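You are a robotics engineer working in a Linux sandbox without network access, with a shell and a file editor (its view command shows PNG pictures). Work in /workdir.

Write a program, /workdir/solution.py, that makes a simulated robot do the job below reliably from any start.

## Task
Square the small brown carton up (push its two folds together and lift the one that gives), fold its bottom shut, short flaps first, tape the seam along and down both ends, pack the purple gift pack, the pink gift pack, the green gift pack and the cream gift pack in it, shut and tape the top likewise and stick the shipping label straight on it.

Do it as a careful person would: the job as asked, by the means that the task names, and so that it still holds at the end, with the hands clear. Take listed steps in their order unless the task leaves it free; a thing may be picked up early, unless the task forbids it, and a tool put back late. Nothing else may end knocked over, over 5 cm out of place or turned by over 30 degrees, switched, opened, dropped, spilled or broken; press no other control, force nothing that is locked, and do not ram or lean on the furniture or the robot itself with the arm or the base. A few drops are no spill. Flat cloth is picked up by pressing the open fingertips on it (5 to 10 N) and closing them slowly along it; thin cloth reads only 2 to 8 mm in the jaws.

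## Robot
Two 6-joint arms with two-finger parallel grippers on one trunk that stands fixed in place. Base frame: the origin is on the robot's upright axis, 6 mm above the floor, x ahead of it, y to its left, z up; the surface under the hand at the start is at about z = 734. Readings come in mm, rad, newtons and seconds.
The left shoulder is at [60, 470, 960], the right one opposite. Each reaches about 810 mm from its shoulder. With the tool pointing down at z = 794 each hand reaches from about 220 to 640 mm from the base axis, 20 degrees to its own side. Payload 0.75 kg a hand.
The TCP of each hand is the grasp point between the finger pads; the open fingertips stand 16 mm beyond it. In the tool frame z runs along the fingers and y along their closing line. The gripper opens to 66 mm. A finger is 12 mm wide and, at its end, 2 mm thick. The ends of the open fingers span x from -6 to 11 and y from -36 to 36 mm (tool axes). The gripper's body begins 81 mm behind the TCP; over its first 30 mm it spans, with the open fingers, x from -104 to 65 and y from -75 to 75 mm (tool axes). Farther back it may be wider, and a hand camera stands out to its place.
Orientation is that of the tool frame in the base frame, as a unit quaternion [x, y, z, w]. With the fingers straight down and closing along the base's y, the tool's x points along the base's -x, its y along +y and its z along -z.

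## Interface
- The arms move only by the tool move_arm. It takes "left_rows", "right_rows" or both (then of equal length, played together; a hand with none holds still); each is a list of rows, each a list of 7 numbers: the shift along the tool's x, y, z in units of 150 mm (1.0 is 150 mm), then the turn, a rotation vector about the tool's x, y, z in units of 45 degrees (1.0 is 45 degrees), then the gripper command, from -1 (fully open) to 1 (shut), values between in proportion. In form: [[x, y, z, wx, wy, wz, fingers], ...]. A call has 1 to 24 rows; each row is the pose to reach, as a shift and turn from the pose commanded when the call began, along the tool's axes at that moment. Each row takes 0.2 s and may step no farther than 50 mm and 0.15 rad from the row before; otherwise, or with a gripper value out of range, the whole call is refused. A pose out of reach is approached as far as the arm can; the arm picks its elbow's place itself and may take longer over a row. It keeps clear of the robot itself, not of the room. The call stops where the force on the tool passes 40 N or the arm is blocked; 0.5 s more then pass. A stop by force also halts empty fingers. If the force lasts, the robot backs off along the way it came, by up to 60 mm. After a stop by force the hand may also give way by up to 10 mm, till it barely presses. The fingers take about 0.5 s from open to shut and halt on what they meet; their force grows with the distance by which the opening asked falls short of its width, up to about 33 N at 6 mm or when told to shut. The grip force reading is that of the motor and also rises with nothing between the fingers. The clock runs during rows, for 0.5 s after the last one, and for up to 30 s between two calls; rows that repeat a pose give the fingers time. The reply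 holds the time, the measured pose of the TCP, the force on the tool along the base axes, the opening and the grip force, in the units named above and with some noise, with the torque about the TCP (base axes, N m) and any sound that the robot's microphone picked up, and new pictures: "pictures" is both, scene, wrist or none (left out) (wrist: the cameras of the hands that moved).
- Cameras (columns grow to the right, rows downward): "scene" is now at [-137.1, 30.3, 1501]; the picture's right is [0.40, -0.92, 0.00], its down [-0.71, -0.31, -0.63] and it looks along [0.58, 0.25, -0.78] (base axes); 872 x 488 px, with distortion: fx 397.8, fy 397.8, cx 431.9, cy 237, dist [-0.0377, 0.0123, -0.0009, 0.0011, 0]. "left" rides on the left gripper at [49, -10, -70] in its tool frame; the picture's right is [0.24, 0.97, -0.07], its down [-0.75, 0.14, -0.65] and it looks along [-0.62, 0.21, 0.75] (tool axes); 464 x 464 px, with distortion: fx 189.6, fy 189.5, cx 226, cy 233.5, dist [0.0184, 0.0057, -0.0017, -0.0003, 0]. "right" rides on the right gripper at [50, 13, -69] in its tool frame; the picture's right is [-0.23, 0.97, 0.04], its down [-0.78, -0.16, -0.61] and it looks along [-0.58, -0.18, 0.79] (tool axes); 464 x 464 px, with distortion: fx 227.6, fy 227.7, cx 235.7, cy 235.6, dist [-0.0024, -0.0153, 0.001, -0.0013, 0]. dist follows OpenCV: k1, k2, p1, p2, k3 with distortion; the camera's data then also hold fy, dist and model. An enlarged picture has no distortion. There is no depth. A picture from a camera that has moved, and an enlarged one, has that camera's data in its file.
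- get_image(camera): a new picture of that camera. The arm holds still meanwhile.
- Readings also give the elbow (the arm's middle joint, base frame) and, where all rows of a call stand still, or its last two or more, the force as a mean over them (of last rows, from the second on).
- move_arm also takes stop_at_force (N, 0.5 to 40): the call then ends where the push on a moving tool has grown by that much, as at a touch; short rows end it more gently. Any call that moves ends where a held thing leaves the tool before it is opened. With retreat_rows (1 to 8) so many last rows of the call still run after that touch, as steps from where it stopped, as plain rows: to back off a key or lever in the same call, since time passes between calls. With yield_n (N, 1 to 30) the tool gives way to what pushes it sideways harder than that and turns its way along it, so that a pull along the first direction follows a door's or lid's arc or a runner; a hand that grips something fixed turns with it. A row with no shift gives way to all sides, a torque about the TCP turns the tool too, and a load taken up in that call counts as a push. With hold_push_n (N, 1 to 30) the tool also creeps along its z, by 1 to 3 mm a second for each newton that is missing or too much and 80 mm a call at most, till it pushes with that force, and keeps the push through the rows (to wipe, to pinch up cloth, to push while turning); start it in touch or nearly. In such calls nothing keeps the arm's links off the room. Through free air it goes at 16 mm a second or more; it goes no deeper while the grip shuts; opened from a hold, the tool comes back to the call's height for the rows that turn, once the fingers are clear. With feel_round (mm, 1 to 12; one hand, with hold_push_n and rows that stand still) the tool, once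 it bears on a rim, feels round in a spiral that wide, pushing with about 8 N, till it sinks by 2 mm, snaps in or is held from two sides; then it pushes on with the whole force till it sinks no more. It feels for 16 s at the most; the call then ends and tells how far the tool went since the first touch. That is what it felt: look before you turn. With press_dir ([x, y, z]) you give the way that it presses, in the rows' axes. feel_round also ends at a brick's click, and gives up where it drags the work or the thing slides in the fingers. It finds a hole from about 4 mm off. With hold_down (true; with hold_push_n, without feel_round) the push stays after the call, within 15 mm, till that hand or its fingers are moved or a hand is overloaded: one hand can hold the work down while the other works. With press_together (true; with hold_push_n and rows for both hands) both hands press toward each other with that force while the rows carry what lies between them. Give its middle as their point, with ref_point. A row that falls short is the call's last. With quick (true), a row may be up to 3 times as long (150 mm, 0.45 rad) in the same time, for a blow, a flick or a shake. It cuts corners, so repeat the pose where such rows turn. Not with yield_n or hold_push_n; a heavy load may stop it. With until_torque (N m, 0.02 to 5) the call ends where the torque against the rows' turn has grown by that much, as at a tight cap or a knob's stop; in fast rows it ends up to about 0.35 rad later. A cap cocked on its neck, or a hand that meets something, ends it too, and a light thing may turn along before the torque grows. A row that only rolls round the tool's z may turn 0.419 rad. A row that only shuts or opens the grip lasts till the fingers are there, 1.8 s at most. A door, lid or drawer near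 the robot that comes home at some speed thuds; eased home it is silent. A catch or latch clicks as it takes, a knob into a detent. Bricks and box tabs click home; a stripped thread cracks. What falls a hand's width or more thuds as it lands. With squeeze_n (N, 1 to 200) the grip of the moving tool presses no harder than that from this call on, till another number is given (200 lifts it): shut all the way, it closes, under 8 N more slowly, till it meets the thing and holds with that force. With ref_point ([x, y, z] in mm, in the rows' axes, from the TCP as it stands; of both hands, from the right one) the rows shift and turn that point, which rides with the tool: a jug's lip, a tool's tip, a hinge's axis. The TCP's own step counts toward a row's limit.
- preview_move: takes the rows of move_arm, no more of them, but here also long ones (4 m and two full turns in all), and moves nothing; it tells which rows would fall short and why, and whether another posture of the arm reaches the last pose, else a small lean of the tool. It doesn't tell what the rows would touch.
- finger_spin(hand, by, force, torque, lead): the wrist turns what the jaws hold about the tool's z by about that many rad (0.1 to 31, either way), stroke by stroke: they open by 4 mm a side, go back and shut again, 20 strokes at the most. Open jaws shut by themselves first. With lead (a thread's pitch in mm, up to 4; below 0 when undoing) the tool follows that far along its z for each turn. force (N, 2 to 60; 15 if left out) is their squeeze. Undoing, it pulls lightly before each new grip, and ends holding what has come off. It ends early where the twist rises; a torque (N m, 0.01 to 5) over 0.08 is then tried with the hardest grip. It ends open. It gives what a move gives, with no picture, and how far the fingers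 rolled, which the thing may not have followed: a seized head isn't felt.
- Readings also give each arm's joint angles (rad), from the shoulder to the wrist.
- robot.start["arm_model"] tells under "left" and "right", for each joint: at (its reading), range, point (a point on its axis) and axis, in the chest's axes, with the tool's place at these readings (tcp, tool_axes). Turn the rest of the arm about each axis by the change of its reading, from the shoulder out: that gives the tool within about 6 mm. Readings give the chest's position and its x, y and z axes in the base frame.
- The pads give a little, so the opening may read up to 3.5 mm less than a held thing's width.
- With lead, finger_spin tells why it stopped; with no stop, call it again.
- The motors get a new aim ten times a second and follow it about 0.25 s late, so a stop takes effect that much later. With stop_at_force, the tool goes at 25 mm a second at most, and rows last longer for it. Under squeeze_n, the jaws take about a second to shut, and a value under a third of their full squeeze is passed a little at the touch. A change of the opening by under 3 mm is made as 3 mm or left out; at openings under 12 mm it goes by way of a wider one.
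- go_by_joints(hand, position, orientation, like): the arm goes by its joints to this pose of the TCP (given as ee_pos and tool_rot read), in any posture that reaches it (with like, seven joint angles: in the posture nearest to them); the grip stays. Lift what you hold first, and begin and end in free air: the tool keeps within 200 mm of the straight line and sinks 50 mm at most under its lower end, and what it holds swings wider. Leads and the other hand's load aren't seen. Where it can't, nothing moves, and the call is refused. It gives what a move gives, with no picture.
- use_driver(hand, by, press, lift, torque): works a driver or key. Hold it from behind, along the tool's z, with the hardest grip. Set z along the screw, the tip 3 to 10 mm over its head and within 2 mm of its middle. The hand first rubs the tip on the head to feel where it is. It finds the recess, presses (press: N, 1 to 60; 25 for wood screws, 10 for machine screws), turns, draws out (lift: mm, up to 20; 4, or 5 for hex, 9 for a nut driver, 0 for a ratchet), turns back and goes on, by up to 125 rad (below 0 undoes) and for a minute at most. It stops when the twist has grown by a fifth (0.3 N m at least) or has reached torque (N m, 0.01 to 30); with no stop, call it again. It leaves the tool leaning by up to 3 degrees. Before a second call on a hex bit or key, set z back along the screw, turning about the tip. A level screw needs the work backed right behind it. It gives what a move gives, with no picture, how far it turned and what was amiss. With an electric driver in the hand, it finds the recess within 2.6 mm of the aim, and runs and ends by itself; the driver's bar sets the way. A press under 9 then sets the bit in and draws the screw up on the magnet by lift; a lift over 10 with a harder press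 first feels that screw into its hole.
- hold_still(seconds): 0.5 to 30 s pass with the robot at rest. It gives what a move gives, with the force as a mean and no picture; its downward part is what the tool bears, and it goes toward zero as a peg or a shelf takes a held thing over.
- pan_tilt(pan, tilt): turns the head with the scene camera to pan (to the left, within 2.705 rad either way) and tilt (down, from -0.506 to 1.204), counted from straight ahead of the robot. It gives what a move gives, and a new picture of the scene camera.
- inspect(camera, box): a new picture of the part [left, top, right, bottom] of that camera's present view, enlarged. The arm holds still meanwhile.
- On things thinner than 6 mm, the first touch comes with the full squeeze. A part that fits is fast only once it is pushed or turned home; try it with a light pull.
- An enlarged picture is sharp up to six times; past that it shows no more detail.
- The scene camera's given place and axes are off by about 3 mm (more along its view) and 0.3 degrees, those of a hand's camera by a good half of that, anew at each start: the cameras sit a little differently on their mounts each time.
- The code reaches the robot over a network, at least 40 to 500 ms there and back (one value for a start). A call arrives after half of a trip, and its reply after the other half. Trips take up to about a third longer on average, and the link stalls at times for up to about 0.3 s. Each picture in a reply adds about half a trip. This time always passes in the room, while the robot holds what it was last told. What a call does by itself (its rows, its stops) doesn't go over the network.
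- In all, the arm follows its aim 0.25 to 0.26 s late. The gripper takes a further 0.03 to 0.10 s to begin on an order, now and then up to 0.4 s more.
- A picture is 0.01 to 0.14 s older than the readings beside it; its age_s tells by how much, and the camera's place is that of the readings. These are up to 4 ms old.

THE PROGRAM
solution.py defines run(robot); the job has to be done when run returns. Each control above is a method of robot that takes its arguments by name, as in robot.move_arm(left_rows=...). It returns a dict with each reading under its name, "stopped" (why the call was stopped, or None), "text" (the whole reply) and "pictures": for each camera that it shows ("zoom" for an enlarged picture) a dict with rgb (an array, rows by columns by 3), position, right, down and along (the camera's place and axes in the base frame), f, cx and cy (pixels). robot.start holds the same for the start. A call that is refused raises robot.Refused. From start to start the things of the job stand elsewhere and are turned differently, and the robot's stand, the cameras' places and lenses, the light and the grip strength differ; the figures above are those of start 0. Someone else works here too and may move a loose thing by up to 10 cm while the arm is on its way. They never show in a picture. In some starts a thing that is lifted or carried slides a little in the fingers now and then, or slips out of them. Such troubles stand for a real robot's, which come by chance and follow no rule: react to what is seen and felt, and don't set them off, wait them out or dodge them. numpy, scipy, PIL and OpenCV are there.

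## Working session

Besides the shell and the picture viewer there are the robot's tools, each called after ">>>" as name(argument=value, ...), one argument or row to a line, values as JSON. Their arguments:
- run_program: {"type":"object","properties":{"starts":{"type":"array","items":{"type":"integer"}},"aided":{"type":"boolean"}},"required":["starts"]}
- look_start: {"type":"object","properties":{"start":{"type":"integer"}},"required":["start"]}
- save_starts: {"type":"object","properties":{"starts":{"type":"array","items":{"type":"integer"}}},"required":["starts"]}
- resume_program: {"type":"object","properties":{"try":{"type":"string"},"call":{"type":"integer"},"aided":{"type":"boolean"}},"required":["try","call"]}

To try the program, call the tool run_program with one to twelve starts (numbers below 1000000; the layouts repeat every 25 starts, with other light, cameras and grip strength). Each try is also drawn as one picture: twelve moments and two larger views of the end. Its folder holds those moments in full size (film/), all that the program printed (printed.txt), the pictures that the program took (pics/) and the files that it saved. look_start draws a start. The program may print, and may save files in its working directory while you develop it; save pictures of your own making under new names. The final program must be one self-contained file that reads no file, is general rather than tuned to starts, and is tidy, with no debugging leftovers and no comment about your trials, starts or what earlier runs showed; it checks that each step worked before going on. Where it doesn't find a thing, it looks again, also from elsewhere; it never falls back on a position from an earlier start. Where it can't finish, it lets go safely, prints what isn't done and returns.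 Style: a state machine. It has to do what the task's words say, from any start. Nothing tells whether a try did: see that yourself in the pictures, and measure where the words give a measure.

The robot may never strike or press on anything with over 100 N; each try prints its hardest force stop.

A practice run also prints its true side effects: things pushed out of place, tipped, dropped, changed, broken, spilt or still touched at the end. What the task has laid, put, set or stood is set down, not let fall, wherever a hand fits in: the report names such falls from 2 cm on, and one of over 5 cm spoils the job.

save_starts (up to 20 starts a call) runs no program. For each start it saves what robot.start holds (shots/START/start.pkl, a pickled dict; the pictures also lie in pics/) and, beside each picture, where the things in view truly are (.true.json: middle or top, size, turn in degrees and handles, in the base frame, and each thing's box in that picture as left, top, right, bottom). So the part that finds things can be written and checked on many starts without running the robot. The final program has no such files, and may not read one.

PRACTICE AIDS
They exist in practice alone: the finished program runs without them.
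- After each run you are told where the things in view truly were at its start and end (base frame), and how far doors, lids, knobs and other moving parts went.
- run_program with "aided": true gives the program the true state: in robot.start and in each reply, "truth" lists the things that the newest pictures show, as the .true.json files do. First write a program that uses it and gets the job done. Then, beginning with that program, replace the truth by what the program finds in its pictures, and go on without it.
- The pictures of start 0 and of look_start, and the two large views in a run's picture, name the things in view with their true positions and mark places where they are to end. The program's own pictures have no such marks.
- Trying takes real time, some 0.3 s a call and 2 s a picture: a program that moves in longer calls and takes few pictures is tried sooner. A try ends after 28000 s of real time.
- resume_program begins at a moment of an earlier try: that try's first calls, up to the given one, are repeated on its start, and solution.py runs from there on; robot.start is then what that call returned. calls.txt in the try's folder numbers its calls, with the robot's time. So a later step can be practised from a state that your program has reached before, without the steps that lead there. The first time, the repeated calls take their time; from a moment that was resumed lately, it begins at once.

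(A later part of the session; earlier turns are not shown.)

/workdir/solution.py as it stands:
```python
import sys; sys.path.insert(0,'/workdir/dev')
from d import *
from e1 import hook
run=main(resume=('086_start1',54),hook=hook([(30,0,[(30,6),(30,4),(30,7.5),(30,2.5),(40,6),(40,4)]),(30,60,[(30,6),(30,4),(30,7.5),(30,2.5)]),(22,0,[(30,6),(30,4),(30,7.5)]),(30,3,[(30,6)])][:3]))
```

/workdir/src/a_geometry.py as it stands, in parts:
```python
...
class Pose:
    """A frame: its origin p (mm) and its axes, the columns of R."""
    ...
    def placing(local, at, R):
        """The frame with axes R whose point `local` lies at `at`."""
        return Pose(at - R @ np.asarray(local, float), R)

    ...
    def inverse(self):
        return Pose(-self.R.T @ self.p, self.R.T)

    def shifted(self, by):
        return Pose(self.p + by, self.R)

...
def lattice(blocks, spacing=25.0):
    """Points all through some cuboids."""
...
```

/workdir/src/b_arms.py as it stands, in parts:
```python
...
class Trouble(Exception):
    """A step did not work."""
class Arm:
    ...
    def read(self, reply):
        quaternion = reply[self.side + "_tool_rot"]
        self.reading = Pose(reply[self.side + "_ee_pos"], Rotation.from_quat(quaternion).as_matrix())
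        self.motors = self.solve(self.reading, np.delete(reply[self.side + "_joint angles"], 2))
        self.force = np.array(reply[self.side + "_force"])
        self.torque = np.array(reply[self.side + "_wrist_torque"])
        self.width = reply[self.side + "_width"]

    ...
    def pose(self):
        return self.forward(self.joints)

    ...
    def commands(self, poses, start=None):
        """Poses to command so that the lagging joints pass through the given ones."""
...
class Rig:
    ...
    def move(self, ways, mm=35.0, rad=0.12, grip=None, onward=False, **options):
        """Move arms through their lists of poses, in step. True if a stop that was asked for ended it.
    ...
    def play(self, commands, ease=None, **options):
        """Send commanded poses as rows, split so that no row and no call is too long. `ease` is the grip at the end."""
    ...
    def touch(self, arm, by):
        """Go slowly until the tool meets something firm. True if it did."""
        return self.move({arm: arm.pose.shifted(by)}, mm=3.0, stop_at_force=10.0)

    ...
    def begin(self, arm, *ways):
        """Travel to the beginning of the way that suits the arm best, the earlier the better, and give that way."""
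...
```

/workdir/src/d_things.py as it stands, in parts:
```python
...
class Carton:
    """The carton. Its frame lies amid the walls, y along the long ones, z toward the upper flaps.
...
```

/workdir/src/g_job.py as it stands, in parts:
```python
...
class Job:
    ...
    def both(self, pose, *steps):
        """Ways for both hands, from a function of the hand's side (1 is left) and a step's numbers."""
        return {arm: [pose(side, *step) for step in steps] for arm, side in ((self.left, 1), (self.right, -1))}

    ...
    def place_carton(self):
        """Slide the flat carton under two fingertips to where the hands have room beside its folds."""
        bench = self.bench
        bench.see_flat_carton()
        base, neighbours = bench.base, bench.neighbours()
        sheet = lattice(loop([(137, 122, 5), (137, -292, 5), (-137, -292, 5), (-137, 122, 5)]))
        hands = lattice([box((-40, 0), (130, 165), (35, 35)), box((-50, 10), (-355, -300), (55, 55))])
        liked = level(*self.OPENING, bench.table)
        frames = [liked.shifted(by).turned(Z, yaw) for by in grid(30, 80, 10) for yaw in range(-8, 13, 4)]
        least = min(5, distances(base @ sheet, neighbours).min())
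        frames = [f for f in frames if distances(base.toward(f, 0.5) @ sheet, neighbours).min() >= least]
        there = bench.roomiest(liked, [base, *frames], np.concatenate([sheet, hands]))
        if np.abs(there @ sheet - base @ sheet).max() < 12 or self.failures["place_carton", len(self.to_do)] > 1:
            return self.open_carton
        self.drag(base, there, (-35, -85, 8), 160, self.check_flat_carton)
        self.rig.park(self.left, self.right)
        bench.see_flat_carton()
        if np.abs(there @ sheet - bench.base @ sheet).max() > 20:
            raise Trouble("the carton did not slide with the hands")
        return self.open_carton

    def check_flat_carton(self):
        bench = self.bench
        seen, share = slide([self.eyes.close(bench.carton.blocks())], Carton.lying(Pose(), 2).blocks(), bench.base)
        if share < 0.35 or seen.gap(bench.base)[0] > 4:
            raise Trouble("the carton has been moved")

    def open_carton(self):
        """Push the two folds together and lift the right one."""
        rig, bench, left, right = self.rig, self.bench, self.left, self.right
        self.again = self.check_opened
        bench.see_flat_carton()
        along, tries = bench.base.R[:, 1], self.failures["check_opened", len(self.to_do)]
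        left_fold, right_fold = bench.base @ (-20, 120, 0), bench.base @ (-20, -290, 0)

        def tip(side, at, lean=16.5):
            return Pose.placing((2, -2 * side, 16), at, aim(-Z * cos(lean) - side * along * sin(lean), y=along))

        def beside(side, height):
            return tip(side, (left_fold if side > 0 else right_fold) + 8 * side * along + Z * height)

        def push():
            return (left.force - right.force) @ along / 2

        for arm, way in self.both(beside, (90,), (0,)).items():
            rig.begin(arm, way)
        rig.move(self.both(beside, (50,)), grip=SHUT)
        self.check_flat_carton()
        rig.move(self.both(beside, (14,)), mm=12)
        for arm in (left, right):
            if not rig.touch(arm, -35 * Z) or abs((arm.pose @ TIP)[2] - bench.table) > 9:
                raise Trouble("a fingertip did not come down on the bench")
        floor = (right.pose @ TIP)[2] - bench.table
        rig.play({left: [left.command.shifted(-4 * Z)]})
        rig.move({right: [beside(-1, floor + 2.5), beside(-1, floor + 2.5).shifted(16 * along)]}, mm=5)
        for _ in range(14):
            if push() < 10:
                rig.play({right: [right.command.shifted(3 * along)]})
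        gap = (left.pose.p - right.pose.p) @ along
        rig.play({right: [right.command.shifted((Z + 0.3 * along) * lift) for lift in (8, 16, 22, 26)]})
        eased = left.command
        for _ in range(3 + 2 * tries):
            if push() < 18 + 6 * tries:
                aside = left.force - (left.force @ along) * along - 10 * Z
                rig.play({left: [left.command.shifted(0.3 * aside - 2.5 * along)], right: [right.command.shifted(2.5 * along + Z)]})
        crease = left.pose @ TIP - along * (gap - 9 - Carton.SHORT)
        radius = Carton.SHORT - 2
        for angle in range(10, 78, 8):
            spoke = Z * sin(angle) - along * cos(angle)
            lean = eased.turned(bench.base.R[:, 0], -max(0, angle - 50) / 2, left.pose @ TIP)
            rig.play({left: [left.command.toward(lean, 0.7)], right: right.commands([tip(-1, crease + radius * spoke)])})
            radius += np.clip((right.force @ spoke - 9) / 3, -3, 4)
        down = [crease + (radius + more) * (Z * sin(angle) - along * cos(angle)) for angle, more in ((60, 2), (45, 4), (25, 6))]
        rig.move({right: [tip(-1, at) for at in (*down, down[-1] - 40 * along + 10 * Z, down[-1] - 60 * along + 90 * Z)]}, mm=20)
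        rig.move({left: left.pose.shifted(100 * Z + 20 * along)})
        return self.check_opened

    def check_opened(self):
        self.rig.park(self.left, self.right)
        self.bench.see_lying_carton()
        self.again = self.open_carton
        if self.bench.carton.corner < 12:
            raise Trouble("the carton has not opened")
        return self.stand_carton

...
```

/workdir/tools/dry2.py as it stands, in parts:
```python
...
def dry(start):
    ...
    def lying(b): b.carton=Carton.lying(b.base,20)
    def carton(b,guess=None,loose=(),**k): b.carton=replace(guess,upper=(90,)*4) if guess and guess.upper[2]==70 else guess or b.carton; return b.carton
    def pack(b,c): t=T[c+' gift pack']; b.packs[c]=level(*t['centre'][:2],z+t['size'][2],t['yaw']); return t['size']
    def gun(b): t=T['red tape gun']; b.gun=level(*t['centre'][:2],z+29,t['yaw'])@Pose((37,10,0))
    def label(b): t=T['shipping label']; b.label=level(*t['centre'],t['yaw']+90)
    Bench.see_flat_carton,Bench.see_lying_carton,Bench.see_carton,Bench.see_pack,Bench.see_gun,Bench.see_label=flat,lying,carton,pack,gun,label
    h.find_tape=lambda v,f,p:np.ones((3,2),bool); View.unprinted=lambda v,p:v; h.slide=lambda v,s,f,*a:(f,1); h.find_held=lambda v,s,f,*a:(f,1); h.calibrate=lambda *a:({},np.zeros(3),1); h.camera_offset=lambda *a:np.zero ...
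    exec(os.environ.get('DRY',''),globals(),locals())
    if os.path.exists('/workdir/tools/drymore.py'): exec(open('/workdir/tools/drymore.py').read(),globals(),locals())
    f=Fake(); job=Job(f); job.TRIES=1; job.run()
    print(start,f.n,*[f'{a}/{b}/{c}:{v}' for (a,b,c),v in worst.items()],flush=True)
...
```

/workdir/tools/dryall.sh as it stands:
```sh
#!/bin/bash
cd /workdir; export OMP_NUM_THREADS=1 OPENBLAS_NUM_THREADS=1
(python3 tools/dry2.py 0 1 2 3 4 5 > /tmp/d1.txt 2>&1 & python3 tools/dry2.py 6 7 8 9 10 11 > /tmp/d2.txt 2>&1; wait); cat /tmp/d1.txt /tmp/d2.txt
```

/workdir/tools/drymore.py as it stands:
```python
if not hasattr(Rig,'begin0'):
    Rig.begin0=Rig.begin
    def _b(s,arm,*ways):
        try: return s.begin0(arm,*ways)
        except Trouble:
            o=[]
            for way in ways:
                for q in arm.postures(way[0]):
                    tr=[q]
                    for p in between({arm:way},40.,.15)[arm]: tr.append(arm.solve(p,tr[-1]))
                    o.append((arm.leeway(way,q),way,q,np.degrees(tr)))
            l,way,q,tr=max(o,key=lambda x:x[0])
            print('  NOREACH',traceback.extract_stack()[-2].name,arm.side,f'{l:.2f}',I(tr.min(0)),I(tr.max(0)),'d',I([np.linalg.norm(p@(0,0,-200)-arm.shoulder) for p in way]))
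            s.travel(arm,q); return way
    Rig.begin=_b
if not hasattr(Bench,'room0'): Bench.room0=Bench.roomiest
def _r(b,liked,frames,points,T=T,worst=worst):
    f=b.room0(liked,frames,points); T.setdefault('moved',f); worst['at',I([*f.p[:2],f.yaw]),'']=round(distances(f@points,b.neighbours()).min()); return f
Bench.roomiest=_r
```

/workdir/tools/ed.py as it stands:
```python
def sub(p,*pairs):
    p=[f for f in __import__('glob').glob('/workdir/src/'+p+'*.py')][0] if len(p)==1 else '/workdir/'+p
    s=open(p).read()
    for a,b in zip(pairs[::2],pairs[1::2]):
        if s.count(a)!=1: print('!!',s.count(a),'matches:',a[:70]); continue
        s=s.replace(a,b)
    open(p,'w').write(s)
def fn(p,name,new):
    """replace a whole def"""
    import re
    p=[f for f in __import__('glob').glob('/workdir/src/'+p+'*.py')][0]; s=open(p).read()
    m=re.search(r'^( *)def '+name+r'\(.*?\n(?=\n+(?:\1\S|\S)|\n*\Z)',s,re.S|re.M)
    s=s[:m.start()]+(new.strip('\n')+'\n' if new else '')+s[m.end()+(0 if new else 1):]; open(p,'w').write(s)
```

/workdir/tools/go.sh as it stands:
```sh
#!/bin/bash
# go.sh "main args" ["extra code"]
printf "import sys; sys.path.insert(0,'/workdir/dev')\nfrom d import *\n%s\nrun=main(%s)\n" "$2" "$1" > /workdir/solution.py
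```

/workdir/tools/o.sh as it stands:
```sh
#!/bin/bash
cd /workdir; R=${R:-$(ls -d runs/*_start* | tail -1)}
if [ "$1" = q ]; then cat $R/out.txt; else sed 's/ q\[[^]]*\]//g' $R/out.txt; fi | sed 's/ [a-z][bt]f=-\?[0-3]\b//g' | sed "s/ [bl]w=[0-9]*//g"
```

>>> resume_program(
  try="086_start1",
  call=54,
  aided=true,
)

```text
start 1: the program ran to its end; ended at 494 s after 407 calls; force stops 0; side effects: order carton right is still touched; order carton back is still touched; order carton front bottom is still touched; order carton hangs over the edge; picture: runs/091_start1/film.png
truly, at the start (base frame, mm): small brown carton middle [378.0, 60.0, 737.0], turned -99.0 degrees; purple gift pack middle [364.0, 347.0, 752.0], turned -127.0 degrees; small brown carton inside top [334.0, 67.0, 824.0], turned -99.0 degrees; pink gift pack middle [479.0, 327.0, 752.0], turned -82.0 degrees; green gift pack middle [597.0, 325.0, 752.0], turned -115.0 degrees; cream gift pack middle [710.0, 328.0, 752.0], turned -96.0 degrees; shipping label middle [672.0, -265.0, 811.0], turned -93.0 degrees; small brown carton back wall middle [352.0, -108.0, 747.0], turned to 178.0 degrees (shut 90.0, open 0.0); small brown carton back bottom flap middle [260.0, -94.0, 747.0], turned to 0.0 degrees (shut 90.0, open 0.0); small brown carton back top flap middle [445.0, -122.0, 747.0], turned to 0.0 degrees (shut 90.0, open 0.0); small brown carton left wall middle [383.0, 95.0, 744.0], turned to 2.0 degrees (shut 90.0, open 0.0); small brown carton front bottom flap middle [285.0, 74.0, 737.0], turned to 0.0 degrees (shut 90.0, open 0.0); small brown carton front top flap middle [471.0, 46.0, 737.0], turned to 0.0 degrees (shut 90.0, open 0.0); small brown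 carton left bottom flap middle [294.0, 108.0, 744.0], turned to 0.0 degrees (shut 90.0, open 0.0); small brown carton left top flap middle [472.0, 81.0, 744.0], turned to 0.0 degrees (shut 90.0, open 0.0); red tape gun middle [443.0, -438.0, 765.0], turned 4.0 degrees
truly, at the end (base frame, mm): small brown carton middle [260.0, -4.0, 751.0], turned -57.0 degrees; purple gift pack middle [364.0, 347.0, 752.0], turned -127.0 degrees; small brown carton inside top [218.0, -20.0, 838.0], turned -57.0 degrees; pink gift pack middle [479.0, 327.0, 752.0], turned -82.0 degrees; green gift pack middle [597.0, 325.0, 752.0], turned -115.0 degrees; cream gift pack middle [710.0, 328.0, 752.0], turned -96.0 degrees; shipping label middle [672.0, -265.0, 811.0], turned -93.0 degrees; small brown carton right wall middle [370.0, -175.0, 778.0], turned to 2.7 degrees (shut 90.0, open 0.0); small brown carton left top flap middle [317.0, 75.0, 754.0], turned to -0.1 degrees (shut 90.0, open 0.0); small brown carton right bottom flap middle [295.0, -223.0, 780.0], turned to 0.8 degrees (shut 90.0, open 0.0); small brown carton back wall middle [351.0, -145.0, 782.0], turned to 177.3 degrees (shut 90.0, open 0.0); small brown carton left wall middle [241.0, 26.0, 755.0], turned to 2.7 degrees (shut 90.0, open 0.0); small brown carton back bottom flap middle [272.0, -195.0, 783.0], turned to -0.5 degrees (shut 90.0, open 0.0); small brown carton front top flap middle [339.0, 47.0, 751.0], turned to 0.5 degrees (shut 90.0, open 0.0); small brown carton back top flap middle [430.0, -94.0, 781.0], turned to -0.1 degrees (shut 90.0, open 0.0); red tape gun middle [443.0, -438.0, 765.0], turned 4.0 degrees
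truly, parts that move: small brown carton back wall turns from 90 (shut) to 0 (open) degrees: 178 at the start, 170.3 to 178 on the way, 177.3 at the end; small brown carton back bottom flap turns from 90 (shut) to 0 (open) degrees: 0 at the start, -0.6 to 0.1 on the way, -0.5 at the end; small brown carton back top flap turns from 90 (shut) to 0 (open) degrees: 0 at the start, -0.1 to 0.1 on the way, -0.1 at the end; small brown carton left wall turns from 90 (shut) to 0 (open) degrees: 2 at the start, 2 to 9.7 on the way, 2.7 at the end; small brown carton front bottom flap turns from 90 (shut) to 0 (open) degrees: 0 at the start, 0 to 0.2 on the way, 0.2 at the end; small brown carton front top flap turns from 90 (shut) to 0 (open) degrees: 0 at the start, -0.1 to 0.5 on the way, 0.5 at the end; small brown carton left bottom flap turns from 90 (shut) to 0 (open) degrees: 0 at the start, -0.4 to 0 on the way, -0.4 at the end; small brown carton left top flap turns from 90 (shut) to 0 (open) degrees: 0 at the start, -0.3 to 0.4 on the way, -0.1 at the end
```

```bash
cd /workdir && tools/o.sh
```

```text
(30, 0, 30, 6) f2,-6 h9.8 gap407 k4 10z18 14z18:5.0 L[0,4,6] zl-0.1 gap406
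(30, 0, 30, 4) f2,-6 h3.0 gap406 k12 32z16 33z18 L[0,19,9] zl-0.3 gap406
(30, 0, 30, 7.5) f2,-6 h9.6 gap407 k4 10z18 12z18:4.8 L[-1,10,1] zl0.0 gap406
(30, 0, 30, 2.5) f2,-6 h2.0 gap424 k5 -1z12 1z13 L[0,1,1] zl0.3 gap409
(30, 0, 40, 6) f2,-6 h7.3 gap408 k13 32z23 33z23 L[-1,24,12] zl-0.3 gap406
(30, 0, 40, 4) f2,-6 h3.6 gap410 k13 33z13 35z14 L[0,23,8] zl-0.1 gap409
(30, 60, 30, 6) f1,-6 h6.6 gap412 k8 24z24 25z24:7.9 L[-5,10,12] zl0.5 gap410
(30, 60, 30, 4) f1,-6 h2.6 gap411 k5 17z10:2.4 18z11:3.6 L[-3,9,10] zl0.5 gap410
(30, 60, 30, 7.5) f1,-6 h6.5 gap416 k5 20z15 21z15:4.1 L[-4,10,12] zl0.5 gap413
(30, 60, 30, 2.5) f1,-6 h2.7 gap417 k12 30z7 33z8 L[-5,14,15] zl0.3 gap416
   #370 L0 !! left hand out of reach: row 6 (row 6: the arm would meet the robot's body; short by 5.0 mm and 0.0 rad)
   #371 L0 !! left hand out of reach: row 1 (row 1: the arm would meet the robot's body; short by 4.0 mm and 0.0 rad)
(22, 0, 30, 6) f7,-5 h5.5 gap410 k7 19z30 20z31:9.7 L[-6,16,2] zl-4.6 gap409
(22, 0, 30, 4) f7,-5 h3.6 gap414 k13 28z16 28z17 L[-7,19,2] zl-6.0 gap414
(22, 0, 30, 7.5) f7,-5 h6.0 gap417 k2 14z21 15z21:5.7 L[-2,9,1] zl-3.9 gap416
@461 END ['square the carton up']
```

```bash
cd /workdir
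cat > /tmp/e.py <<'E'
import sys; sys.path.insert(0,'/workdir/tools')
from ed import *
fn('g','open_carton','''    def open_carton(self):
        """Push the right fold, at the height of its crease, against the left hand, and lift it as it gives."""
        rig, bench, left, right = self.rig, self.bench, self.left, self.right
        self.again = self.check_opened
        along = bench.base.R[:, 1]

        def tip(side, at, lean):
            return Pose.placing((2, -2 * side, 16), at, aim(-Z * cos(lean) - side * along * sin(lean), y=along))

        def beside(side, height):
            return tip(side, bench.base @ (-5, 219 * side - 86, height), 23 + 5 * side)

        def edge():
            return right.pose @ (2, 2, 16)

        for arm, way in self.both(beside, (90,), (0,)).items():
            rig.begin(arm, way)
        rig.move(self.both(beside, (50,)), grip=SHUT)
        self.check_flat_carton()
        rig.move(self.both(beside, (18,)), mm=12)
        for arm in (left, right):
            if not rig.touch(arm, -40 * Z) or abs((arm.pose @ TIP)[2] - bench.table) > 9:
                raise Trouble("a fingertip did not come down on the bench")
        start = edge() + Z * (8.3, 9.5, 7.0)[self.failures["check_opened", len(self.to_do)] % 3]
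        rig.play({left: [left.command.shifted(-4 * Z)]})
        rig.move({right: tip(-1, start - 2 * Z, 26)}, mm=4)
        for _ in range(18):
            if -right.force @ along < 11:
                off = start - edge()
                rig.play({right: [right.command.shifted(3 * along + 0.5 * (off - (off @ along) * along))]})
        if not 12 < (edge() - start) @ along < 42:
            raise Trouble("the hands did not meet the folds")
        crease, radius, arc = edge() + Carton.SHORT * along - 6 * Z, Carton.SHORT - 8, []
        rig.play({right: [right.command.shifted((Z + 0.4 * along) * lift) for lift in (8, 16, 22, 26)]})
        for angle in range(10, 78, 8):
            if np.linalg.norm(edge() - crease) < Carton.SHORT + 8:
                spoke = Z * sin(angle) - along * cos(angle)
                arc.append(tip(-1, crease + radius * spoke, 26))
                rig.play({right: right.commands(arc[-1:])})
                radius += np.clip((right.force @ spoke - np.interp(angle, (18, 42), (20, 10))) / 3, -3, 4)
        down = arc[:1:-1] if len(arc) > 6 else arc[::-1]
        rig.move({right: [*down, down[-1].shifted(10 * Z - 45 * along), down[-1].shifted(90 * Z - 60 * along)]}, mm=20)
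        rig.move({left: left.pose.shifted(100 * Z + 20 * along)})
        return self.check_opened
''')
sub('g','''        self.again = self.open_carton
        if self.bench''','''        self.again = self.place_carton
        if self.bench''',
'hands = lattice([box((-40, 0), (130, 165), (35, 35)), box((-50, 10), (-355, -300), (55, 55))])',
'hands = lattice([box((-25, 15), (130, 180), (35, 35)), box((-35, 25), (-365, -300), (55, 55))])')
E
python3 /tmp/e.py && tools/dryall.sh 2>&1 | tail -30
```

```text
During handling of the above exception, another exception occurred:

Traceback (most recent call last):
  File "/workdir/tools/dry2.py", line 47, in <module>
    for k in sys.argv[1:] or range(12): dry(int(k))
                                        ~~~^^^^^^^^
  File "/workdir/tools/dry2.py", line 45, in dry
    f=Fake(); job=Job(f); job.TRIES=1; job.run()
                                       ~~~~~~~^^
  File "/workdir/src/g_job.py", line 25, in run
    self.step()
    ~~~~~~~~~^^
  File "/workdir/src/g_job.py", line 38, in step
    self.let_go()
    ~~~~~~~~~~~^^
  File "/workdir/src/g_job.py", line 48, in let_go
    rig.fingers([arm], max(OPEN, opening(arm.width + 25)), squeeze_n=200)
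    ~~~~~~~~~~~^^^^^^^^^^^^^^^^^^^^^^^^^^^^^^^^^^^^^^^^^^^^^^^^^^^^^^^^^^
  File "/workdir/src/b_arms.py", line 216, in fingers
    self.play({arm: [arm.command] * 3 for arm in arms}, **options)
    ~~~~~~~~~^^^^^^^^^^^^^^^^^^^^^^^^^^^^^^^^^^^^^^^^^^^^^^^^^^^^^
  File "/workdir/src/b_arms.py", line 189, in play
    reply = self.call("move_arm", **rows, **options)
  File "/workdir/src/b_arms.py", line 164, in call
    reply = getattr(self.robot, name)(**arguments)
  File "/workdir/tools/dry2.py", line 28, in move_arm
    if d<8: o+=str([x.lineno for x in traceback.extract_stack() if x.name==name][0]); worst[name,n[0],o]=min(round(d),worst.get((name,n[0],o),99))
                   ~~~~~~~~~~~~~~~~~~~~~~~~~~~~~~~~~~~~~~~~~~~~~~~~~~~~~~~~~~~~~^^^
IndexError: list index out of range
```

```bash
cd /workdir && cat tools/dry2.py tools/dryall.sh; cat tools/s.py
```

```text
"""kinematic dry run of the whole job on saved layouts, with perception replaced by expectations"""
import sys,tempfile; sys.path.insert(0,'/workdir/dev'); from d import *
def dry(start):
    st=pickle.load(open(f'/workdir/shots/{start}/start.pkl','rb')); T={}
    for f in glob.glob(f'/workdir/runs/*_start{start}/my/00*scene.json')[-1:]: T.update(json.load(open(f)).get('truth',{}))
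    for j in (0,25,50):
        for f in glob.glob(f'/workdir/shots/{start%25+j}/pics/*.true.json'): T.update({t['name']:t for t in json.load(open(f))['things']})
    T.setdefault('red tape gun',dict(centre=[450,-420,0],yaw=0)); z=T['small brown carton']['foot_top_z'][0]; out=[]; worst={}
    class Fake:
        Refused=KeyError; start=st; n=0
        def __init__(s): s.a={k:Arm(k,st) for k in('left','right')}
        def rep(s):
            s.n+=1; r=dict(stopped=None,text='time_s',pictures={k:st['pictures'].get(k,st['pictures']['scene']) for k in('scene','zoom','left','right')})
            for k,a in s.a.items(): r.update({k+'_ee_pos':a.command.p,k+'_tool_rot':Rotation.from_matrix(a.command.R).as_quat(),k+'_joint angles':np.insert(a.motors,2,0),k+'_force':[0,30 if k=='left' else -30,19] if getattr(job.state,'__name__','')!='open_carton' else [0,9 if k=='left' else -9,5],k+'_width':a.width,k+'_wrist_torque':[0,0,0]})
            return r
        def move_arm(s,**k):
            name=getattr(job.state,'__name__','')
            for n,a in s.a.items():
                c=a.command; real=getattr(job,n)
                for row in k.get(n+'_rows',[]):
                    a.command=c@Pose(np.array(row[:3])*150,from_rotvec(np.array(row[3:6])*math.pi/4)); q=a.solve(a.command,a.motors)
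                    if min((q-a.LOW).min(),(a.HIGH-q).min())<0 or np.abs(q-a.motors).max()>1.2: worst[name,n[0],'limit']=I(np.degrees(q))
                    a.motors=q; a.width=max({'stand_carton':8,'take_gun':22,'pack_gift':job.bench.pack_size[1],'square_carton':3,'turn_carton':3,'spread_flaps':3}.get(name,0),33-33*row[6])
                    b=job.bench; obs={'plat':[b.PLATFORM],'pack':b.pack_blocks() if name!='pack_gift' else [],'gun':moved(b.gun,Gun.BULK) if b.gun and 'gun' not in name else [],'feed':moved(b.label,Label.FEEDER) if b.label else [],'carton':b.carton.blocks() if name in('take_gun','put_gun_back','take_label','check_tape') and n=='right' or name=='pack_gift' and a.command.gap(b.carton.frame)[0]>100 else []}
                    P=a.command@real.points(a.width)
                    for o,bl in obs.items():
                        d=distances(P,bl).min() if bl else 99
                        if d<8: o+=str([x.lineno for x in traceback.extract_stack() if x.name==name][0]); worst[name,n[0],o]=min(round(d),worst.get((name,n[0],o),99))
                    if 'stop_at_force' in k and (a.command@TIP)[2]<z: r=s.rep(); r['stopped']="in row 5 row's line"; return r
            r=s.rep(); r['text']='heard: rip' if name=='lay_tape' else ''; return r
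        def go_by_joints(s,hand,position,orientation,like=None):
            worst[getattr(job.state,'__name__',''),hand[0],'swing']=''; a=s.a[hand]; a.command=Pose(position,Rotation.from_quat(orientation).as_matrix()); a.motors=a.solve(a.command,np.delete(like,2)); return s.rep()
        def __getattr__(s,n): return lambda **k:s.rep()
    Arm.droop=lambda s,q:(np.zeros(6),np.zeros(6))
    def flat(b,measure_table=0): t=T['small brown carton']; b.base=T.get('moved') or level(*t['centre'][:2],z,t['yaw']+90); b.table=z; b.carton=Carton.lying(b.base,2)
    def lying(b): b.carton=Carton.lying(b.base,20)
    def carton(b,guess=None,loose=(),**k): b.carton=replace(guess,upper=(90,)*4) if guess and guess.upper[2]==70 else guess or b.carton; return b.carton
    def pack(b,c): t=T[c+' gift pack']; b.packs[c]=level(*t['centre'][:2],z+t['size'][2],t['yaw']); return t['size']
    def gun(b): t=T['red tape gun']; b.gun=level(*t['centre'][:2],z+29,t['yaw'])@Pose((37,10,0))
    def label(b): t=T['shipping label']; b.label=level(*t['centre'],t['yaw']+90)
    Bench.see_flat_carton,Bench.see_lying_carton,Bench.see_carton,Bench.see_pack,Bench.see_gun,Bench.see_label=flat,lying,carton,pack,gun,label
    h.find_tape=lambda v,f,p:np.ones((3,2),bool); View.unprinted=lambda v,p:v; h.slide=lambda v,s,f,*a:(f,1); h.find_held=lambda v,s,f,*a:(f,1); h.calibrate=lambda *a:({},np.zeros(3),1); h.camera_offset=lambda *a:np.zeros(3)
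    exec(os.environ.get('DRY',''),globals(),locals())
    if os.path.exists('/workdir/tools/drymore.py'): exec(open('/workdir/tools/drymore.py').read(),globals(),locals())
    f=Fake(); job=Job(f); job.TRIES=1; job.run()
    print(start,f.n,*[f'{a}/{b}/{c}:{v}' for (a,b,c),v in worst.items()],flush=True)
for k in sys.argv[1:] or range(12): dry(int(k))
#!/bin/bash
cd /workdir; export OMP_NUM_THREADS=1 OPENBLAS_NUM_THREADS=1
(python3 tools/dry2.py 0 1 2 3 4 5 > /tmp/d1.txt 2>&1 & python3 tools/dry2.py 6 7 8 9 10 11 > /tmp/d2.txt 2>&1; wait); cat /tmp/d1.txt /tmp/d2.txt
"""short summary of the newest n runs"""
import sys,glob,re
a=sys.argv[1:] or ['1']; runs=sorted(glob.glob('/workdir/runs/*_start*'))
runs=runs[-int(a[0]):] if len(a[0])<3 else [r for r in runs if r.split('/')[-1][:3] in a]
for r in runs:
    print('==',r.split('/')[-1]); low={}; line=[]
    try: L=open(r+'/out.txt').read().split('\n')
    except OSError: print(open(r+'/printed.txt').read()[-800:]); continue
    bad=False
    for l in L:
        if not l.startswith('@'):
            if l: print(' ',re.sub(r' \(the readings.*','',l)[:170]); bad=not l.startswith(' ')
            continue
        for k,v in re.findall(r'#\d+([A-Za-z]+)(\d\.\d\d)',l): low[k]=min(low.get(k,9),float(v))
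        head=l.split(' #')[0]; notes=[n for n in l.split(' #')[1:] if re.search(r'ERR|Ly|\dT.*[.<>]|\dH.*roller|\dX|cal',n) or bad]
        F=re.search(r' F(\d+)',head)
        notes=[re.sub(r' \[.*\](\[)',r'\1',n) if 'cal' in n else n for n in notes]
        if notes or bad or 'END' in l or F and int(F[1])>27: print(' ',re.sub(r' \d+s$','',head),*['#'+n for n in notes])
        bad=False
    print('  low',*[f'{k}{v:.2f}' for k,v in low.items()])
```

```bash
cd /workdir && python3 - <<'E'
s=open('tools/dry2.py').read()
s=s.replace("[0,9 if k=='left' else -9,5]","[0,-12 if (job.bench.base.inverse()@(a.command@TIP))[1]>-280 else -5,19]").replace("if x.name==name][0])","if x.name==name][:1])")
open('tools/dry2.py','w').write(s)
E
tools/dryall.sh 2>&1 | tail -30; tools/go.sh ""
```

```text
  NOREACH stand_carton right -0.00 [32,6,139,117,42,-102] [54,24,158,175,56,27] d [171,242,238,238,230,236,251,269,268]
0 337 at/[350,120,-8]/:11 stand_carton/r/limit:[54,24,144,175,45,-102] stand_carton/r/plat[248]:7 at/[365,-5,65]/:16
1 336 at/[380,90,0]/:15 at/[395,-25,65]/:44
2 341 at/[370,110,-8]/:13 at/[375,-15,65]/:15
3 338 at/[380,90,0]/:14 at/[395,-25,65]/:48
4 338 at/[350,110,4]/:2 open_carton/l/pack[190]:-3 open_carton/r/gun[190]:5 open_carton/l/pack[193]:-6 open_carton/r/gun[194]:-2 open_carton/r/gun[198]:1 at/[355,-25,65]/:6 flip_carton/r/gun[560]:8 take_label/r/feed[694]:7
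5 342 at/[380,80,0]/:18 at/[395,-25,65]/:45
6 332 at/[380,90,0]/:19 open_carton/r/gun[194]:0 open_carton/r/gun[198]:1 at/[385,-25,65]/:15 pack_gift/l/carton[621]:-1 pack_gift/l/carton[623]:-2 pack_gift/l/carton[624]:1 pack_gift/l/carton[628]:-2 pack_gift/l/carton[635]:0
7 338 at/[350,110,0]/:16 at/[395,-25,65]/:16
8 335 at/[390,50,0]/:12 at/[395,-25,65]/:45 lay_tape/r/plat[494]:8
9 337 at/[380,90,0]/:27 open_carton/r/gun[194]:3 open_carton/r/gun[198]:2 at/[395,-25,65]/:54
10 341 at/[370,110,0]/:14 at/[395,-15,65]/:13
11 337 at/[380,110,-8]/:13 at/[385,-15,65]/:12
```

```bash
cd /workdir && sed -i 's/start - 2 \* Z, 26)/start - 2 * Z, 24)/; s/crease + radius \* spoke, 26)/crease + radius * spoke, 24)/; s/for yaw in range(-8, 13, 4)/for yaw in range(-4, 13, 4)/; s/box((-25, 15), (130, 180), (35, 35)), box((-35, 25), (-365, -300), (55, 55))/box((-25, 15), (130, 175), (35, 35)), box((-30, 20), (-358, -300), (55, 55))/' src/g_job.py && tools/dryall.sh 2>&1 | cut -c1-200
```

```text
0 337 at/[350,130,-4]/:7 open_carton/l/pack[190]:7 open_carton/l/pack[193]:7 open_carton/r/gun[194]:6 open_carton/r/gun[198]:6 at/[365,-5,65]/:16
1 336 at/[380,90,0]/:18 at/[395,-25,65]/:44
2 341 at/[370,120,-4]/:3 open_carton/r/gun[194]:4 open_carton/r/gun[198]:5 at/[375,-15,65]/:15
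3 338 at/[380,90,0]/:17 at/[395,-25,65]/:48
4 338 at/[350,110,4]/:2 open_carton/l/pack[190]:-3 open_carton/r/gun[190]:5 open_carton/l/pack[193]:-6 open_carton/r/gun[194]:0 open_carton/r/gun[198]:2 at/[355,-25,65]/:6 flip_carton/r/gun[560]:8 tak
5 342 at/[380,90,0]/:13 at/[395,-25,65]/:45
6 332 at/[380,90,0]/:19 open_carton/r/gun[194]:4 open_carton/r/gun[198]:5 at/[385,-25,65]/:15 pack_gift/l/carton[621]:-1 pack_gift/l/carton[623]:-2 pack_gift/l/carton[624]:1 pack_gift/l/carton[628]:-2
7 338 at/[360,110,0]/:14 open_carton/r/gun[198]:8 at/[395,-25,65]/:16
8 335 at/[380,50,0]/:15 at/[395,-25,65]/:45 lay_tape/r/plat[494]:8
9 337 at/[380,90,0]/:35 open_carton/r/gun[194]:5 open_carton/r/gun[198]:5 at/[395,-25,65]/:54
10 341 at/[380,110,0]/:13 open_carton/r/gun[198]:7 at/[395,-15,65]/:13
11 336 at/[370,100,-4]/:11 open_carton/r/gun[198]:7 at/[385,-15,65]/:12
```

>>> run_program(
  starts=[1,4,0],
  aided=true,
)

```text
start 1: the program ran to its end; ended at 807 s after 373 calls; force stops 1, the hardest at 40 N; side effects: none; picture: runs/092_start1/film.png
truly, at the start (base frame, mm): small brown carton middle [378.0, 60.0, 737.0], turned -99.0 degrees; purple gift pack middle [364.0, 347.0, 752.0], turned -127.0 degrees; small brown carton inside top [334.0, 67.0, 824.0], turned -99.0 degrees; pink gift pack middle [479.0, 327.0, 752.0], turned -82.0 degrees; green gift pack middle [597.0, 325.0, 752.0], turned -115.0 degrees; cream gift pack middle [710.0, 328.0, 752.0], turned -96.0 degrees; shipping label middle [672.0, -265.0, 811.0], turned -93.0 degrees; small brown carton back wall middle [352.0, -108.0, 747.0], turned to 178.0 degrees (shut 90.0, open 0.0); small brown carton back bottom flap middle [260.0, -94.0, 747.0], turned to 0.0 degrees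 (shut 90.0, open 0.0); small brown carton back top flap middle [445.0, -122.0, 747.0], turned to 0.0 degrees (shut 90.0, open 0.0); small brown carton left wall middle [383.0, 95.0, 744.0], turned to 2.0 degrees (shut 90.0, open 0.0); small brown carton front bottom flap middle [285.0, 74.0, 737.0], turned to 0.0 degrees (shut 90.0, open 0.0); small brown carton front top flap middle [471.0, 46.0, 737.0], turned to 0.0 degrees (shut 90.0, open 0.0); small brown carton left bottom flap middle [294.0, 108.0, 744.0], turned to 0.0 degrees (shut 90.0, open 0.0); small brown carton left top flap middle [472.0, 81.0, 744.0], turned to 0.0 degrees (shut 90.0, open 0.0); red tape gun middle [443.0, -438.0, 765.0], turned 4.0 degrees
truly, at the end (base frame, mm): small brown carton middle [349.0, -98.0, 872.0], turned -25.0 degrees; purple gift pack middle [364.0, 347.0, 752.0], turned -127.0 degrees; small brown carton inside top [385.0, -19.0, 917.0], turned -25.0 degrees; pink gift pack middle [479.0, 327.0, 752.0], turned -82.0 degrees; green gift pack middle [597.0, 325.0, 752.0], turned -115.0 degrees; cream gift pack middle [710.0, 328.0, 752.0], turned -96.0 degrees; shipping label middle [672.0, -265.0, 811.0], turned -93.0 degrees; red tape gun middle [446.0, -438.0, 765.0], turned 10.0 degrees; small brown carton front bottom flap middle [367.0, -59.0, 923.0], turned to 90.1 degrees (shut 90.0, open 0.0)
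truly, parts that move: small brown carton back wall turns from 90 (shut) to 0 (open) degrees: 178 at the start, 75.1 to 178 on the way, 92.3 at the end; small brown carton back bottom flap turns from 90 (shut) to 0 (open) degrees: 0 at the start, -4.7 to 90 on the way, 90 at the end; small brown carton back top flap turns from 90 (shut) to 0 (open) degrees: 0 at the start, -0.7 to 0.7 on the way, 0.2 at the end; small brown carton left wall turns from 90 (shut) to 0 (open) degrees: 2 at the start, 2 to 104.9 on the way, 87.7 at the end; small brown carton front bottom flap turns from 90 (shut) to 0 (open) degrees: 0 at the start, -4.1 to 90.3 on the way, 90.1 at the end; small brown carton front top flap turns from 90 (shut) to 0 (open) degrees: 0 at the start, 0 to 3.7 on the way, 1.5 at the end; small brown carton left bottom flap turns from 90 (shut) to 0 (open) degrees: 0 at the start, -1.1 to 162.8 on the way, 89.9 at the end; small brown carton left top flap turns from 90 (shut) to 0 (open) degrees: 0 at the start, 0 to 0 on the way, 0 at the end

start 4: the program ran to its end; ended at 728 s after 362 calls; force stops 0; side effects: none; picture: runs/092_start4/film.png
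truly, at the start (base frame, mm): small brown carton middle [349.0, 58.0, 746.0], turned -74.0 degrees; purple gift pack middle [294.0, 342.0, 760.0], turned -81.0 degrees; small brown carton inside top [306.0, 46.0, 833.0], turned -74.0 degrees; pink gift pack middle [384.0, 307.0, 760.0], turned -93.0 degrees; green gift pack middle [513.0, 172.0, 760.0], turned -79.0 degrees; cream gift pack middle [592.0, 333.0, 760.0], turned -57.0 degrees; shipping label middle [596.0, -272.0, 819.0], turned -73.0 degrees; small brown carton front bottom flap middle [259.0, 32.0, 746.0], turned to 0.0 degrees (shut 90.0, open 0.0); small brown carton left bottom flap middle [253.0, 67.0, 753.0], turned to 0.0 degrees (shut 90.0, open 0.0); small brown carton back bottom flap middle [306.0, -131.0, 756.0], turned to 0.0 degrees (shut 90.0, open 0.0); small brown carton left wall middle [339.0, 92.0, 753.0], turned to 2.0 degrees (shut 90.0, open 0.0); small brown carton back wall middle [396.0, -105.0, 756.0], turned to 178.0 degrees (shut 90.0, open 0.0); small brown carton front top flap middle [439.0, 84.0, 746.0], turned to 0.0 degrees (shut 90.0, open 0.0); small brown carton left top flap middle [425.0, 117.0, 753.0], turned to 0.0 degrees (shut 90.0, open 0.0); small brown carton back top flap middle [486.0, -79.0, 756.0], turned to 0.0 degrees (shut 90.0, open 0.0); red tape gun middle [354.0, -353.0, 773.0], turned 61.0 degrees
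truly, at the end (base frame, mm): small brown carton middle [361.0, -99.0, 881.0], turned -26.0 degrees; purple gift pack middle [294.0, 342.0, 760.0], turned -81.0 degrees; small brown carton inside top [399.0, -21.0, 925.0], turned -26.0 degrees; pink gift pack middle [382.0, 357.0, 760.0], turned -89.0 degrees; green gift pack middle [515.0, 173.0, 760.0], turned -81.0 degrees; cream gift pack middle [592.0, 333.0, 760.0], turned -57.0 degrees; shipping label middle [596.0, -272.0, 819.0], turned -73.0 degrees; red tape gun middle [364.0, -351.0, 773.0], turned 59.0 degrees; white liner pad middle [401.0, -710.0, 758.0], turned -90.0 degrees; small brown carton front bottom flap middle [380.0, -60.0, 931.0], turned to 90.2 degrees (shut 90.0, open 0.0)
truly, parts that move: small brown carton front bottom flap turns from 90 (shut) to 0 (open) degrees: 0 at the start, -5.3 to 90.3 on the way, 90.2 at the end; small brown carton left bottom flap turns from 90 (shut) to 0 (open) degrees: 0 at the start, -0.7 to 162.4 on the way, 89.9 at the end; small brown carton back bottom flap turns from 90 (shut) to 0 (open) degrees: 0 at the start, -5.3 to 90.3 on the way, 90.1 at the end; small brown carton left wall turns from 90 (shut) to 0 (open) degrees: 2 at the start, 2 to 103.3 on the way, 87.7 at the end; small brown carton back wall turns from 90 (shut) to 0 (open) degrees: 178 at the start, 76.7 to 178 on the way, 92.3 at the end; small brown carton front top flap turns from 90 (shut) to 0 (open) degrees: 0 at the start, -2.8 to 2 on the way, 0.2 at the end; small brown carton left top flap turns from 90 (shut) to 0 (open) degrees: 0 at the start, 0 to 0 on the way, 0 at the end; small brown carton back top flap turns from 90 (shut) to 0 (open) degrees: 0 at the start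, -0.7 to 4.9 on the way, 1 at the end

start 0: the program ran to its end; ended at 370 s after 250 calls; force stops 0; side effects: none; picture: runs/092_start0/film.png
truly, at the start (base frame, mm): small brown carton middle [398.0, 157.0, 735.0], turned -92.0 degrees; purple gift pack middle [483.0, 373.0, 751.0], turned -100.0 degrees; small brown carton inside top [354.0, 159.0, 822.0], turned -92.0 degrees; pink gift pack middle [607.0, 362.0, 751.0], turned -56.0 degrees; green gift pack middle [389.0, 376.0, 751.0], turned 70.0 degrees; cream gift pack middle [292.0, 419.0, 751.0], turned 89.0 degrees; shipping label middle [625.0, -158.0, 809.0], turned -92.0 degrees; small brown carton back bottom flap middle [297.0, -9.0, 745.0], turned to 0.0 degrees (shut 90.0, open 0.0); small brown carton back wall middle [391.0, -13.0, 745.0], turned to 178.0 degrees (shut 90.0, open 0.0); small brown carton front bottom flap middle [305.0, 161.0, 735.0], turned to 0.0 degrees (shut 90.0, open 0.0); small brown carton left bottom flap middle [310.0, 196.0, 742.0], turned to 0.0 degrees (shut 90.0, open 0.0); small brown carton back top flap middle [485.0, -17.0, 745.0], turned to 0.0 degrees (shut 90.0, open 0.0); small brown carton left wall middle [400.0, 192.0, 742.0], turned to 2.0 degrees (shut 90.0, open 0.0); small brown carton front top flap middle [492.0, 153.0, 735.0], turned to 0.0 degrees (shut 90.0, open 0.0); small brown carton left top flap middle [490.0, 188.0, 742.0], turned to 0.0 degrees (shut 90.0, open 0.0); red tape gun middle [396.0, -294.0, 763.0], turned 60.0 degrees
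truly, at the end (base frame, mm): small brown carton middle [349.0, 118.0, 735.0], turned -94.0 degrees; purple gift pack middle [483.0, 373.0, 751.0], turned -100.0 degrees; small brown carton inside top [304.0, 121.0, 822.0], turned -94.0 degrees; pink gift pack middle [607.0, 362.0, 751.0], turned -56.0 degrees; green gift pack middle [390.0, 382.0, 751.0], turned 70.0 degrees; cream gift pack middle [292.0, 419.0, 751.0], turned 89.0 degrees; shipping label middle [625.0, -158.0, 809.0], turned -92.0 degrees; red tape gun middle [396.0, -294.0, 763.0], turned 60.0 degrees; white liner pad middle [466.0, -612.0, 748.0], turned -86.0 degrees
truly, parts that move: small brown carton back bottom flap turns from 90 (shut) to 0 (open) degrees: 0 at the start, 0 to 0 on the way, 0 at the end; small brown carton back wall turns from 90 (shut) to 0 (open) degrees: 178 at the start, 178 to 178 on the way, 178 at the end; small brown carton front bottom flap turns from 90 (shut) to 0 (open) degrees: 0 at the start, 0 to 0.1 on the way, 0.1 at the end; small brown carton left bottom flap turns from 90 (shut) to 0 (open) degrees: 0 at the start, 0 to 0.1 on the way, 0.1 at the end; small brown carton back top flap turns from 90 (shut) to 0 (open) degrees: 0 at the start, 0 to 0 on the way, 0 at the end; small brown carton left wall turns from 90 (shut) to 0 (open) degrees: 2 at the start, 2 to 2 on the way, 2 at the end; small brown carton front top flap turns from 90 (shut) to 0 (open) degrees: 0 at the start, 0 to 0 on the way, 0 at the end; small brown carton left top flap turns from 90 (shut) to 0 (open) degrees: 0 at the start, 0 to 0.1 on the way, 0.1 at the end
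```

```bash
cd /workdir && python3 tools/s.py 3
```

```text
== 092_start0
  @19 calibrate_arms F8 #40cal0.63[3,-2,5]
  open_carton: the hands did not meet the folds
  @55 open_carton F17 #59S0.49[5,-2,0]
  check_opened: the carton has not opened
  @88 check_opened F5 #89Ly0.48 th2[6,-2,-1]
  @91 place_carton F29
  open_carton: the hands did not meet the folds
  @107 open_carton F17 #111S0.48[6,-1,0]
  check_opened: the carton has not opened
  @140 check_opened F4 #141Ly0.48 th2[6,-1,-1]
  @143 place_carton F30
  check_opened: the carton has not opened
  @196 check_opened F5 #199Ly0.50 th2[6,-2,0]
  open_carton: the hands did not meet the folds
  @214 open_carton F19 #218S0.45[6,-2,0]
  check_opened: the carton has not opened
  @247 check_opened F4 #248Ly0.46 th2[6,-2,-1]
  @250 END ['square the carton up']
  low f0.35 p0.31 g0.75 S0.45 l0.69 cal0.63 Ly0.46
== 092_start1
  @19 calibrate_arms F7 #39cal0.63[-3,0,1]
  open_carton: the hands did not meet the folds
  @54 open_carton F14 #58S0.62[1,0,0]
  check_opened: the carton has not opened
  @87 check_opened F4 #88Ly0.65 th2[1,0,0]
  open_carton: the hands did not meet the folds
  @103 open_carton F14 #107S0.65[0,0,0]
  check_opened: the carton has not opened
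  @136 check_opened F4 #137Ly0.63 th2[0,0,0]
  @174 check_opened F5 #177Ly0.64 th19[1,0,0]
     #245 L437 !! stopped in row 7 (right hand): the force on the tool passed its limit at 40 N 
  take_gun: stopped in row 7 (right hand): the force on the tool passed its limit at 40 N
  @238 take_gun F18 #240g0.75 #241S0.78 #244S0.84[3,-4,1]
  @262 straighten_gun F9 #264H0.85[-3,-1,-10][0,1,-1]rollerErr[3,-5,0] #266H0.85[-3,0,-11][0,1,-1]rollerErr[5,-6,-3]
  check_tape: tape covers 80% of the seam, 100% and 100% of the ends
  @297 check_tape F13 #298C0.54[90,85,91,102] #299T====##>.......<==#### #299T= #302T=
  @329 straighten_gun F15 #331H0.84[0,-1,-8][0,1,-1]rollerErr[3,-7,0] #333H0.84[0,-1,-8][0,1,-1]rollerErr[4,-6,-3]
  check_tape: tape covers 80% of the seam, 100% and 100% of the ends
  @364 check_tape F12 #365C0.55[89,86,91,99] #366T====##>.......<==#### #366T= #369T=
  @373 END ['shut and tape its bottom']
  low f0.46 p0.35 g0.74 S0.60 l0.69 cal0.63 Ly0.63 C0.53 H0.84
== 092_start4
  @19 calibrate_arms F7 #39cal0.66[0,3,0]
  @85 check_opened F6 #88Ly0.60 th18[-1,2,-2]
  stand_carton: the fold is not between the fingers
  @88 stand_carton F7
  @96 check_opened F0 #97Ly0.59 th18[-1,2,-2]
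  @133 fold_bottom_long_flaps F12 #146C0.50[91,91,85,26] ERR [1,2,-1] yaw-0.2 th0.7 [1,1,2,-22]
  @172 straighten_gun F17 #174H0.87[0,-1,-2][1,7,0]rollerErr[-2,4,-4] #178H0.82[3,0,-3][1,-5,-1]rollerErr[-2,1,-6]
  check_tape: the long flaps have come up
  @209 check_tape F6 #210C0.51[90,95,90,28]
  @212 fold_bottom_long_flaps F13 #226C0.53[87,96,89,28] ERR [-1,1,-1] yaw-0.1 th0.5 [-3,0,-1,-62]
  hold_lid: the long flaps are not down
  @226 hold_lid F16 #239C0.50[90,91,89,66] ERR [-1,2,-1] yaw-0.0 th0.1 [0,1,-1,-25] #240C0.43[90,91,89,66] ERR [0,3,-1] yaw-0.0 th0.2 [0,1,-1,-24]
  check_tape: the long flaps have come up
  @244 check_tape F5 #245C0.52[89,88,90,28]
  @247 fold_bottom_long_flaps F13 #261C0.49[89,86,90,28] ERR [-1,1,-1] yaw-0.3 th1.2 [-1,0,-1,-62] #262C0.26[88,90,88,47] ERR [94,123,-1] yaw-14.7 th3.3 [-2,0,-2,-43]
  hold_lid: the long flaps are not down
  @262 hold_lid F16 #275C0.53[90,92,89,66] ERR [-1,2,-1] yaw-0.0 th0.2 [0,2,-1,-24]
  check_tape: the long flaps have come up
  @279 check_tape F7 #280C0.50[89,88,90,28] #281C0.37[88,92,25,26] ERR [2,1,-1] yaw0.1 th1.1 [0,0,-65,0]
  @283 fold_bottom_long_flaps F12 #297C0.57[86,82,89,65] ERR [-1,1,-1] yaw-0.2 th0.7 [-4,0,-1,-25]
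  @322 straighten_gun F16 #324H0.87[0,-1,-1][1,10,0]rollerErr[-2,2,-4] #328H0.84[-1,0,-2][0,-3,-1]rollerErr[-2,-1,-5]
  check_tape: the long flaps have come up
  @359 check_tape F7 #360C0.55[92,92,90,28]
  @362 END ['shut and tape its bottom']
  low f0.33 p0.19 g0.78 S0.57 l0.68 cal0.66 Ly0.59 C0.26 H0.82
```

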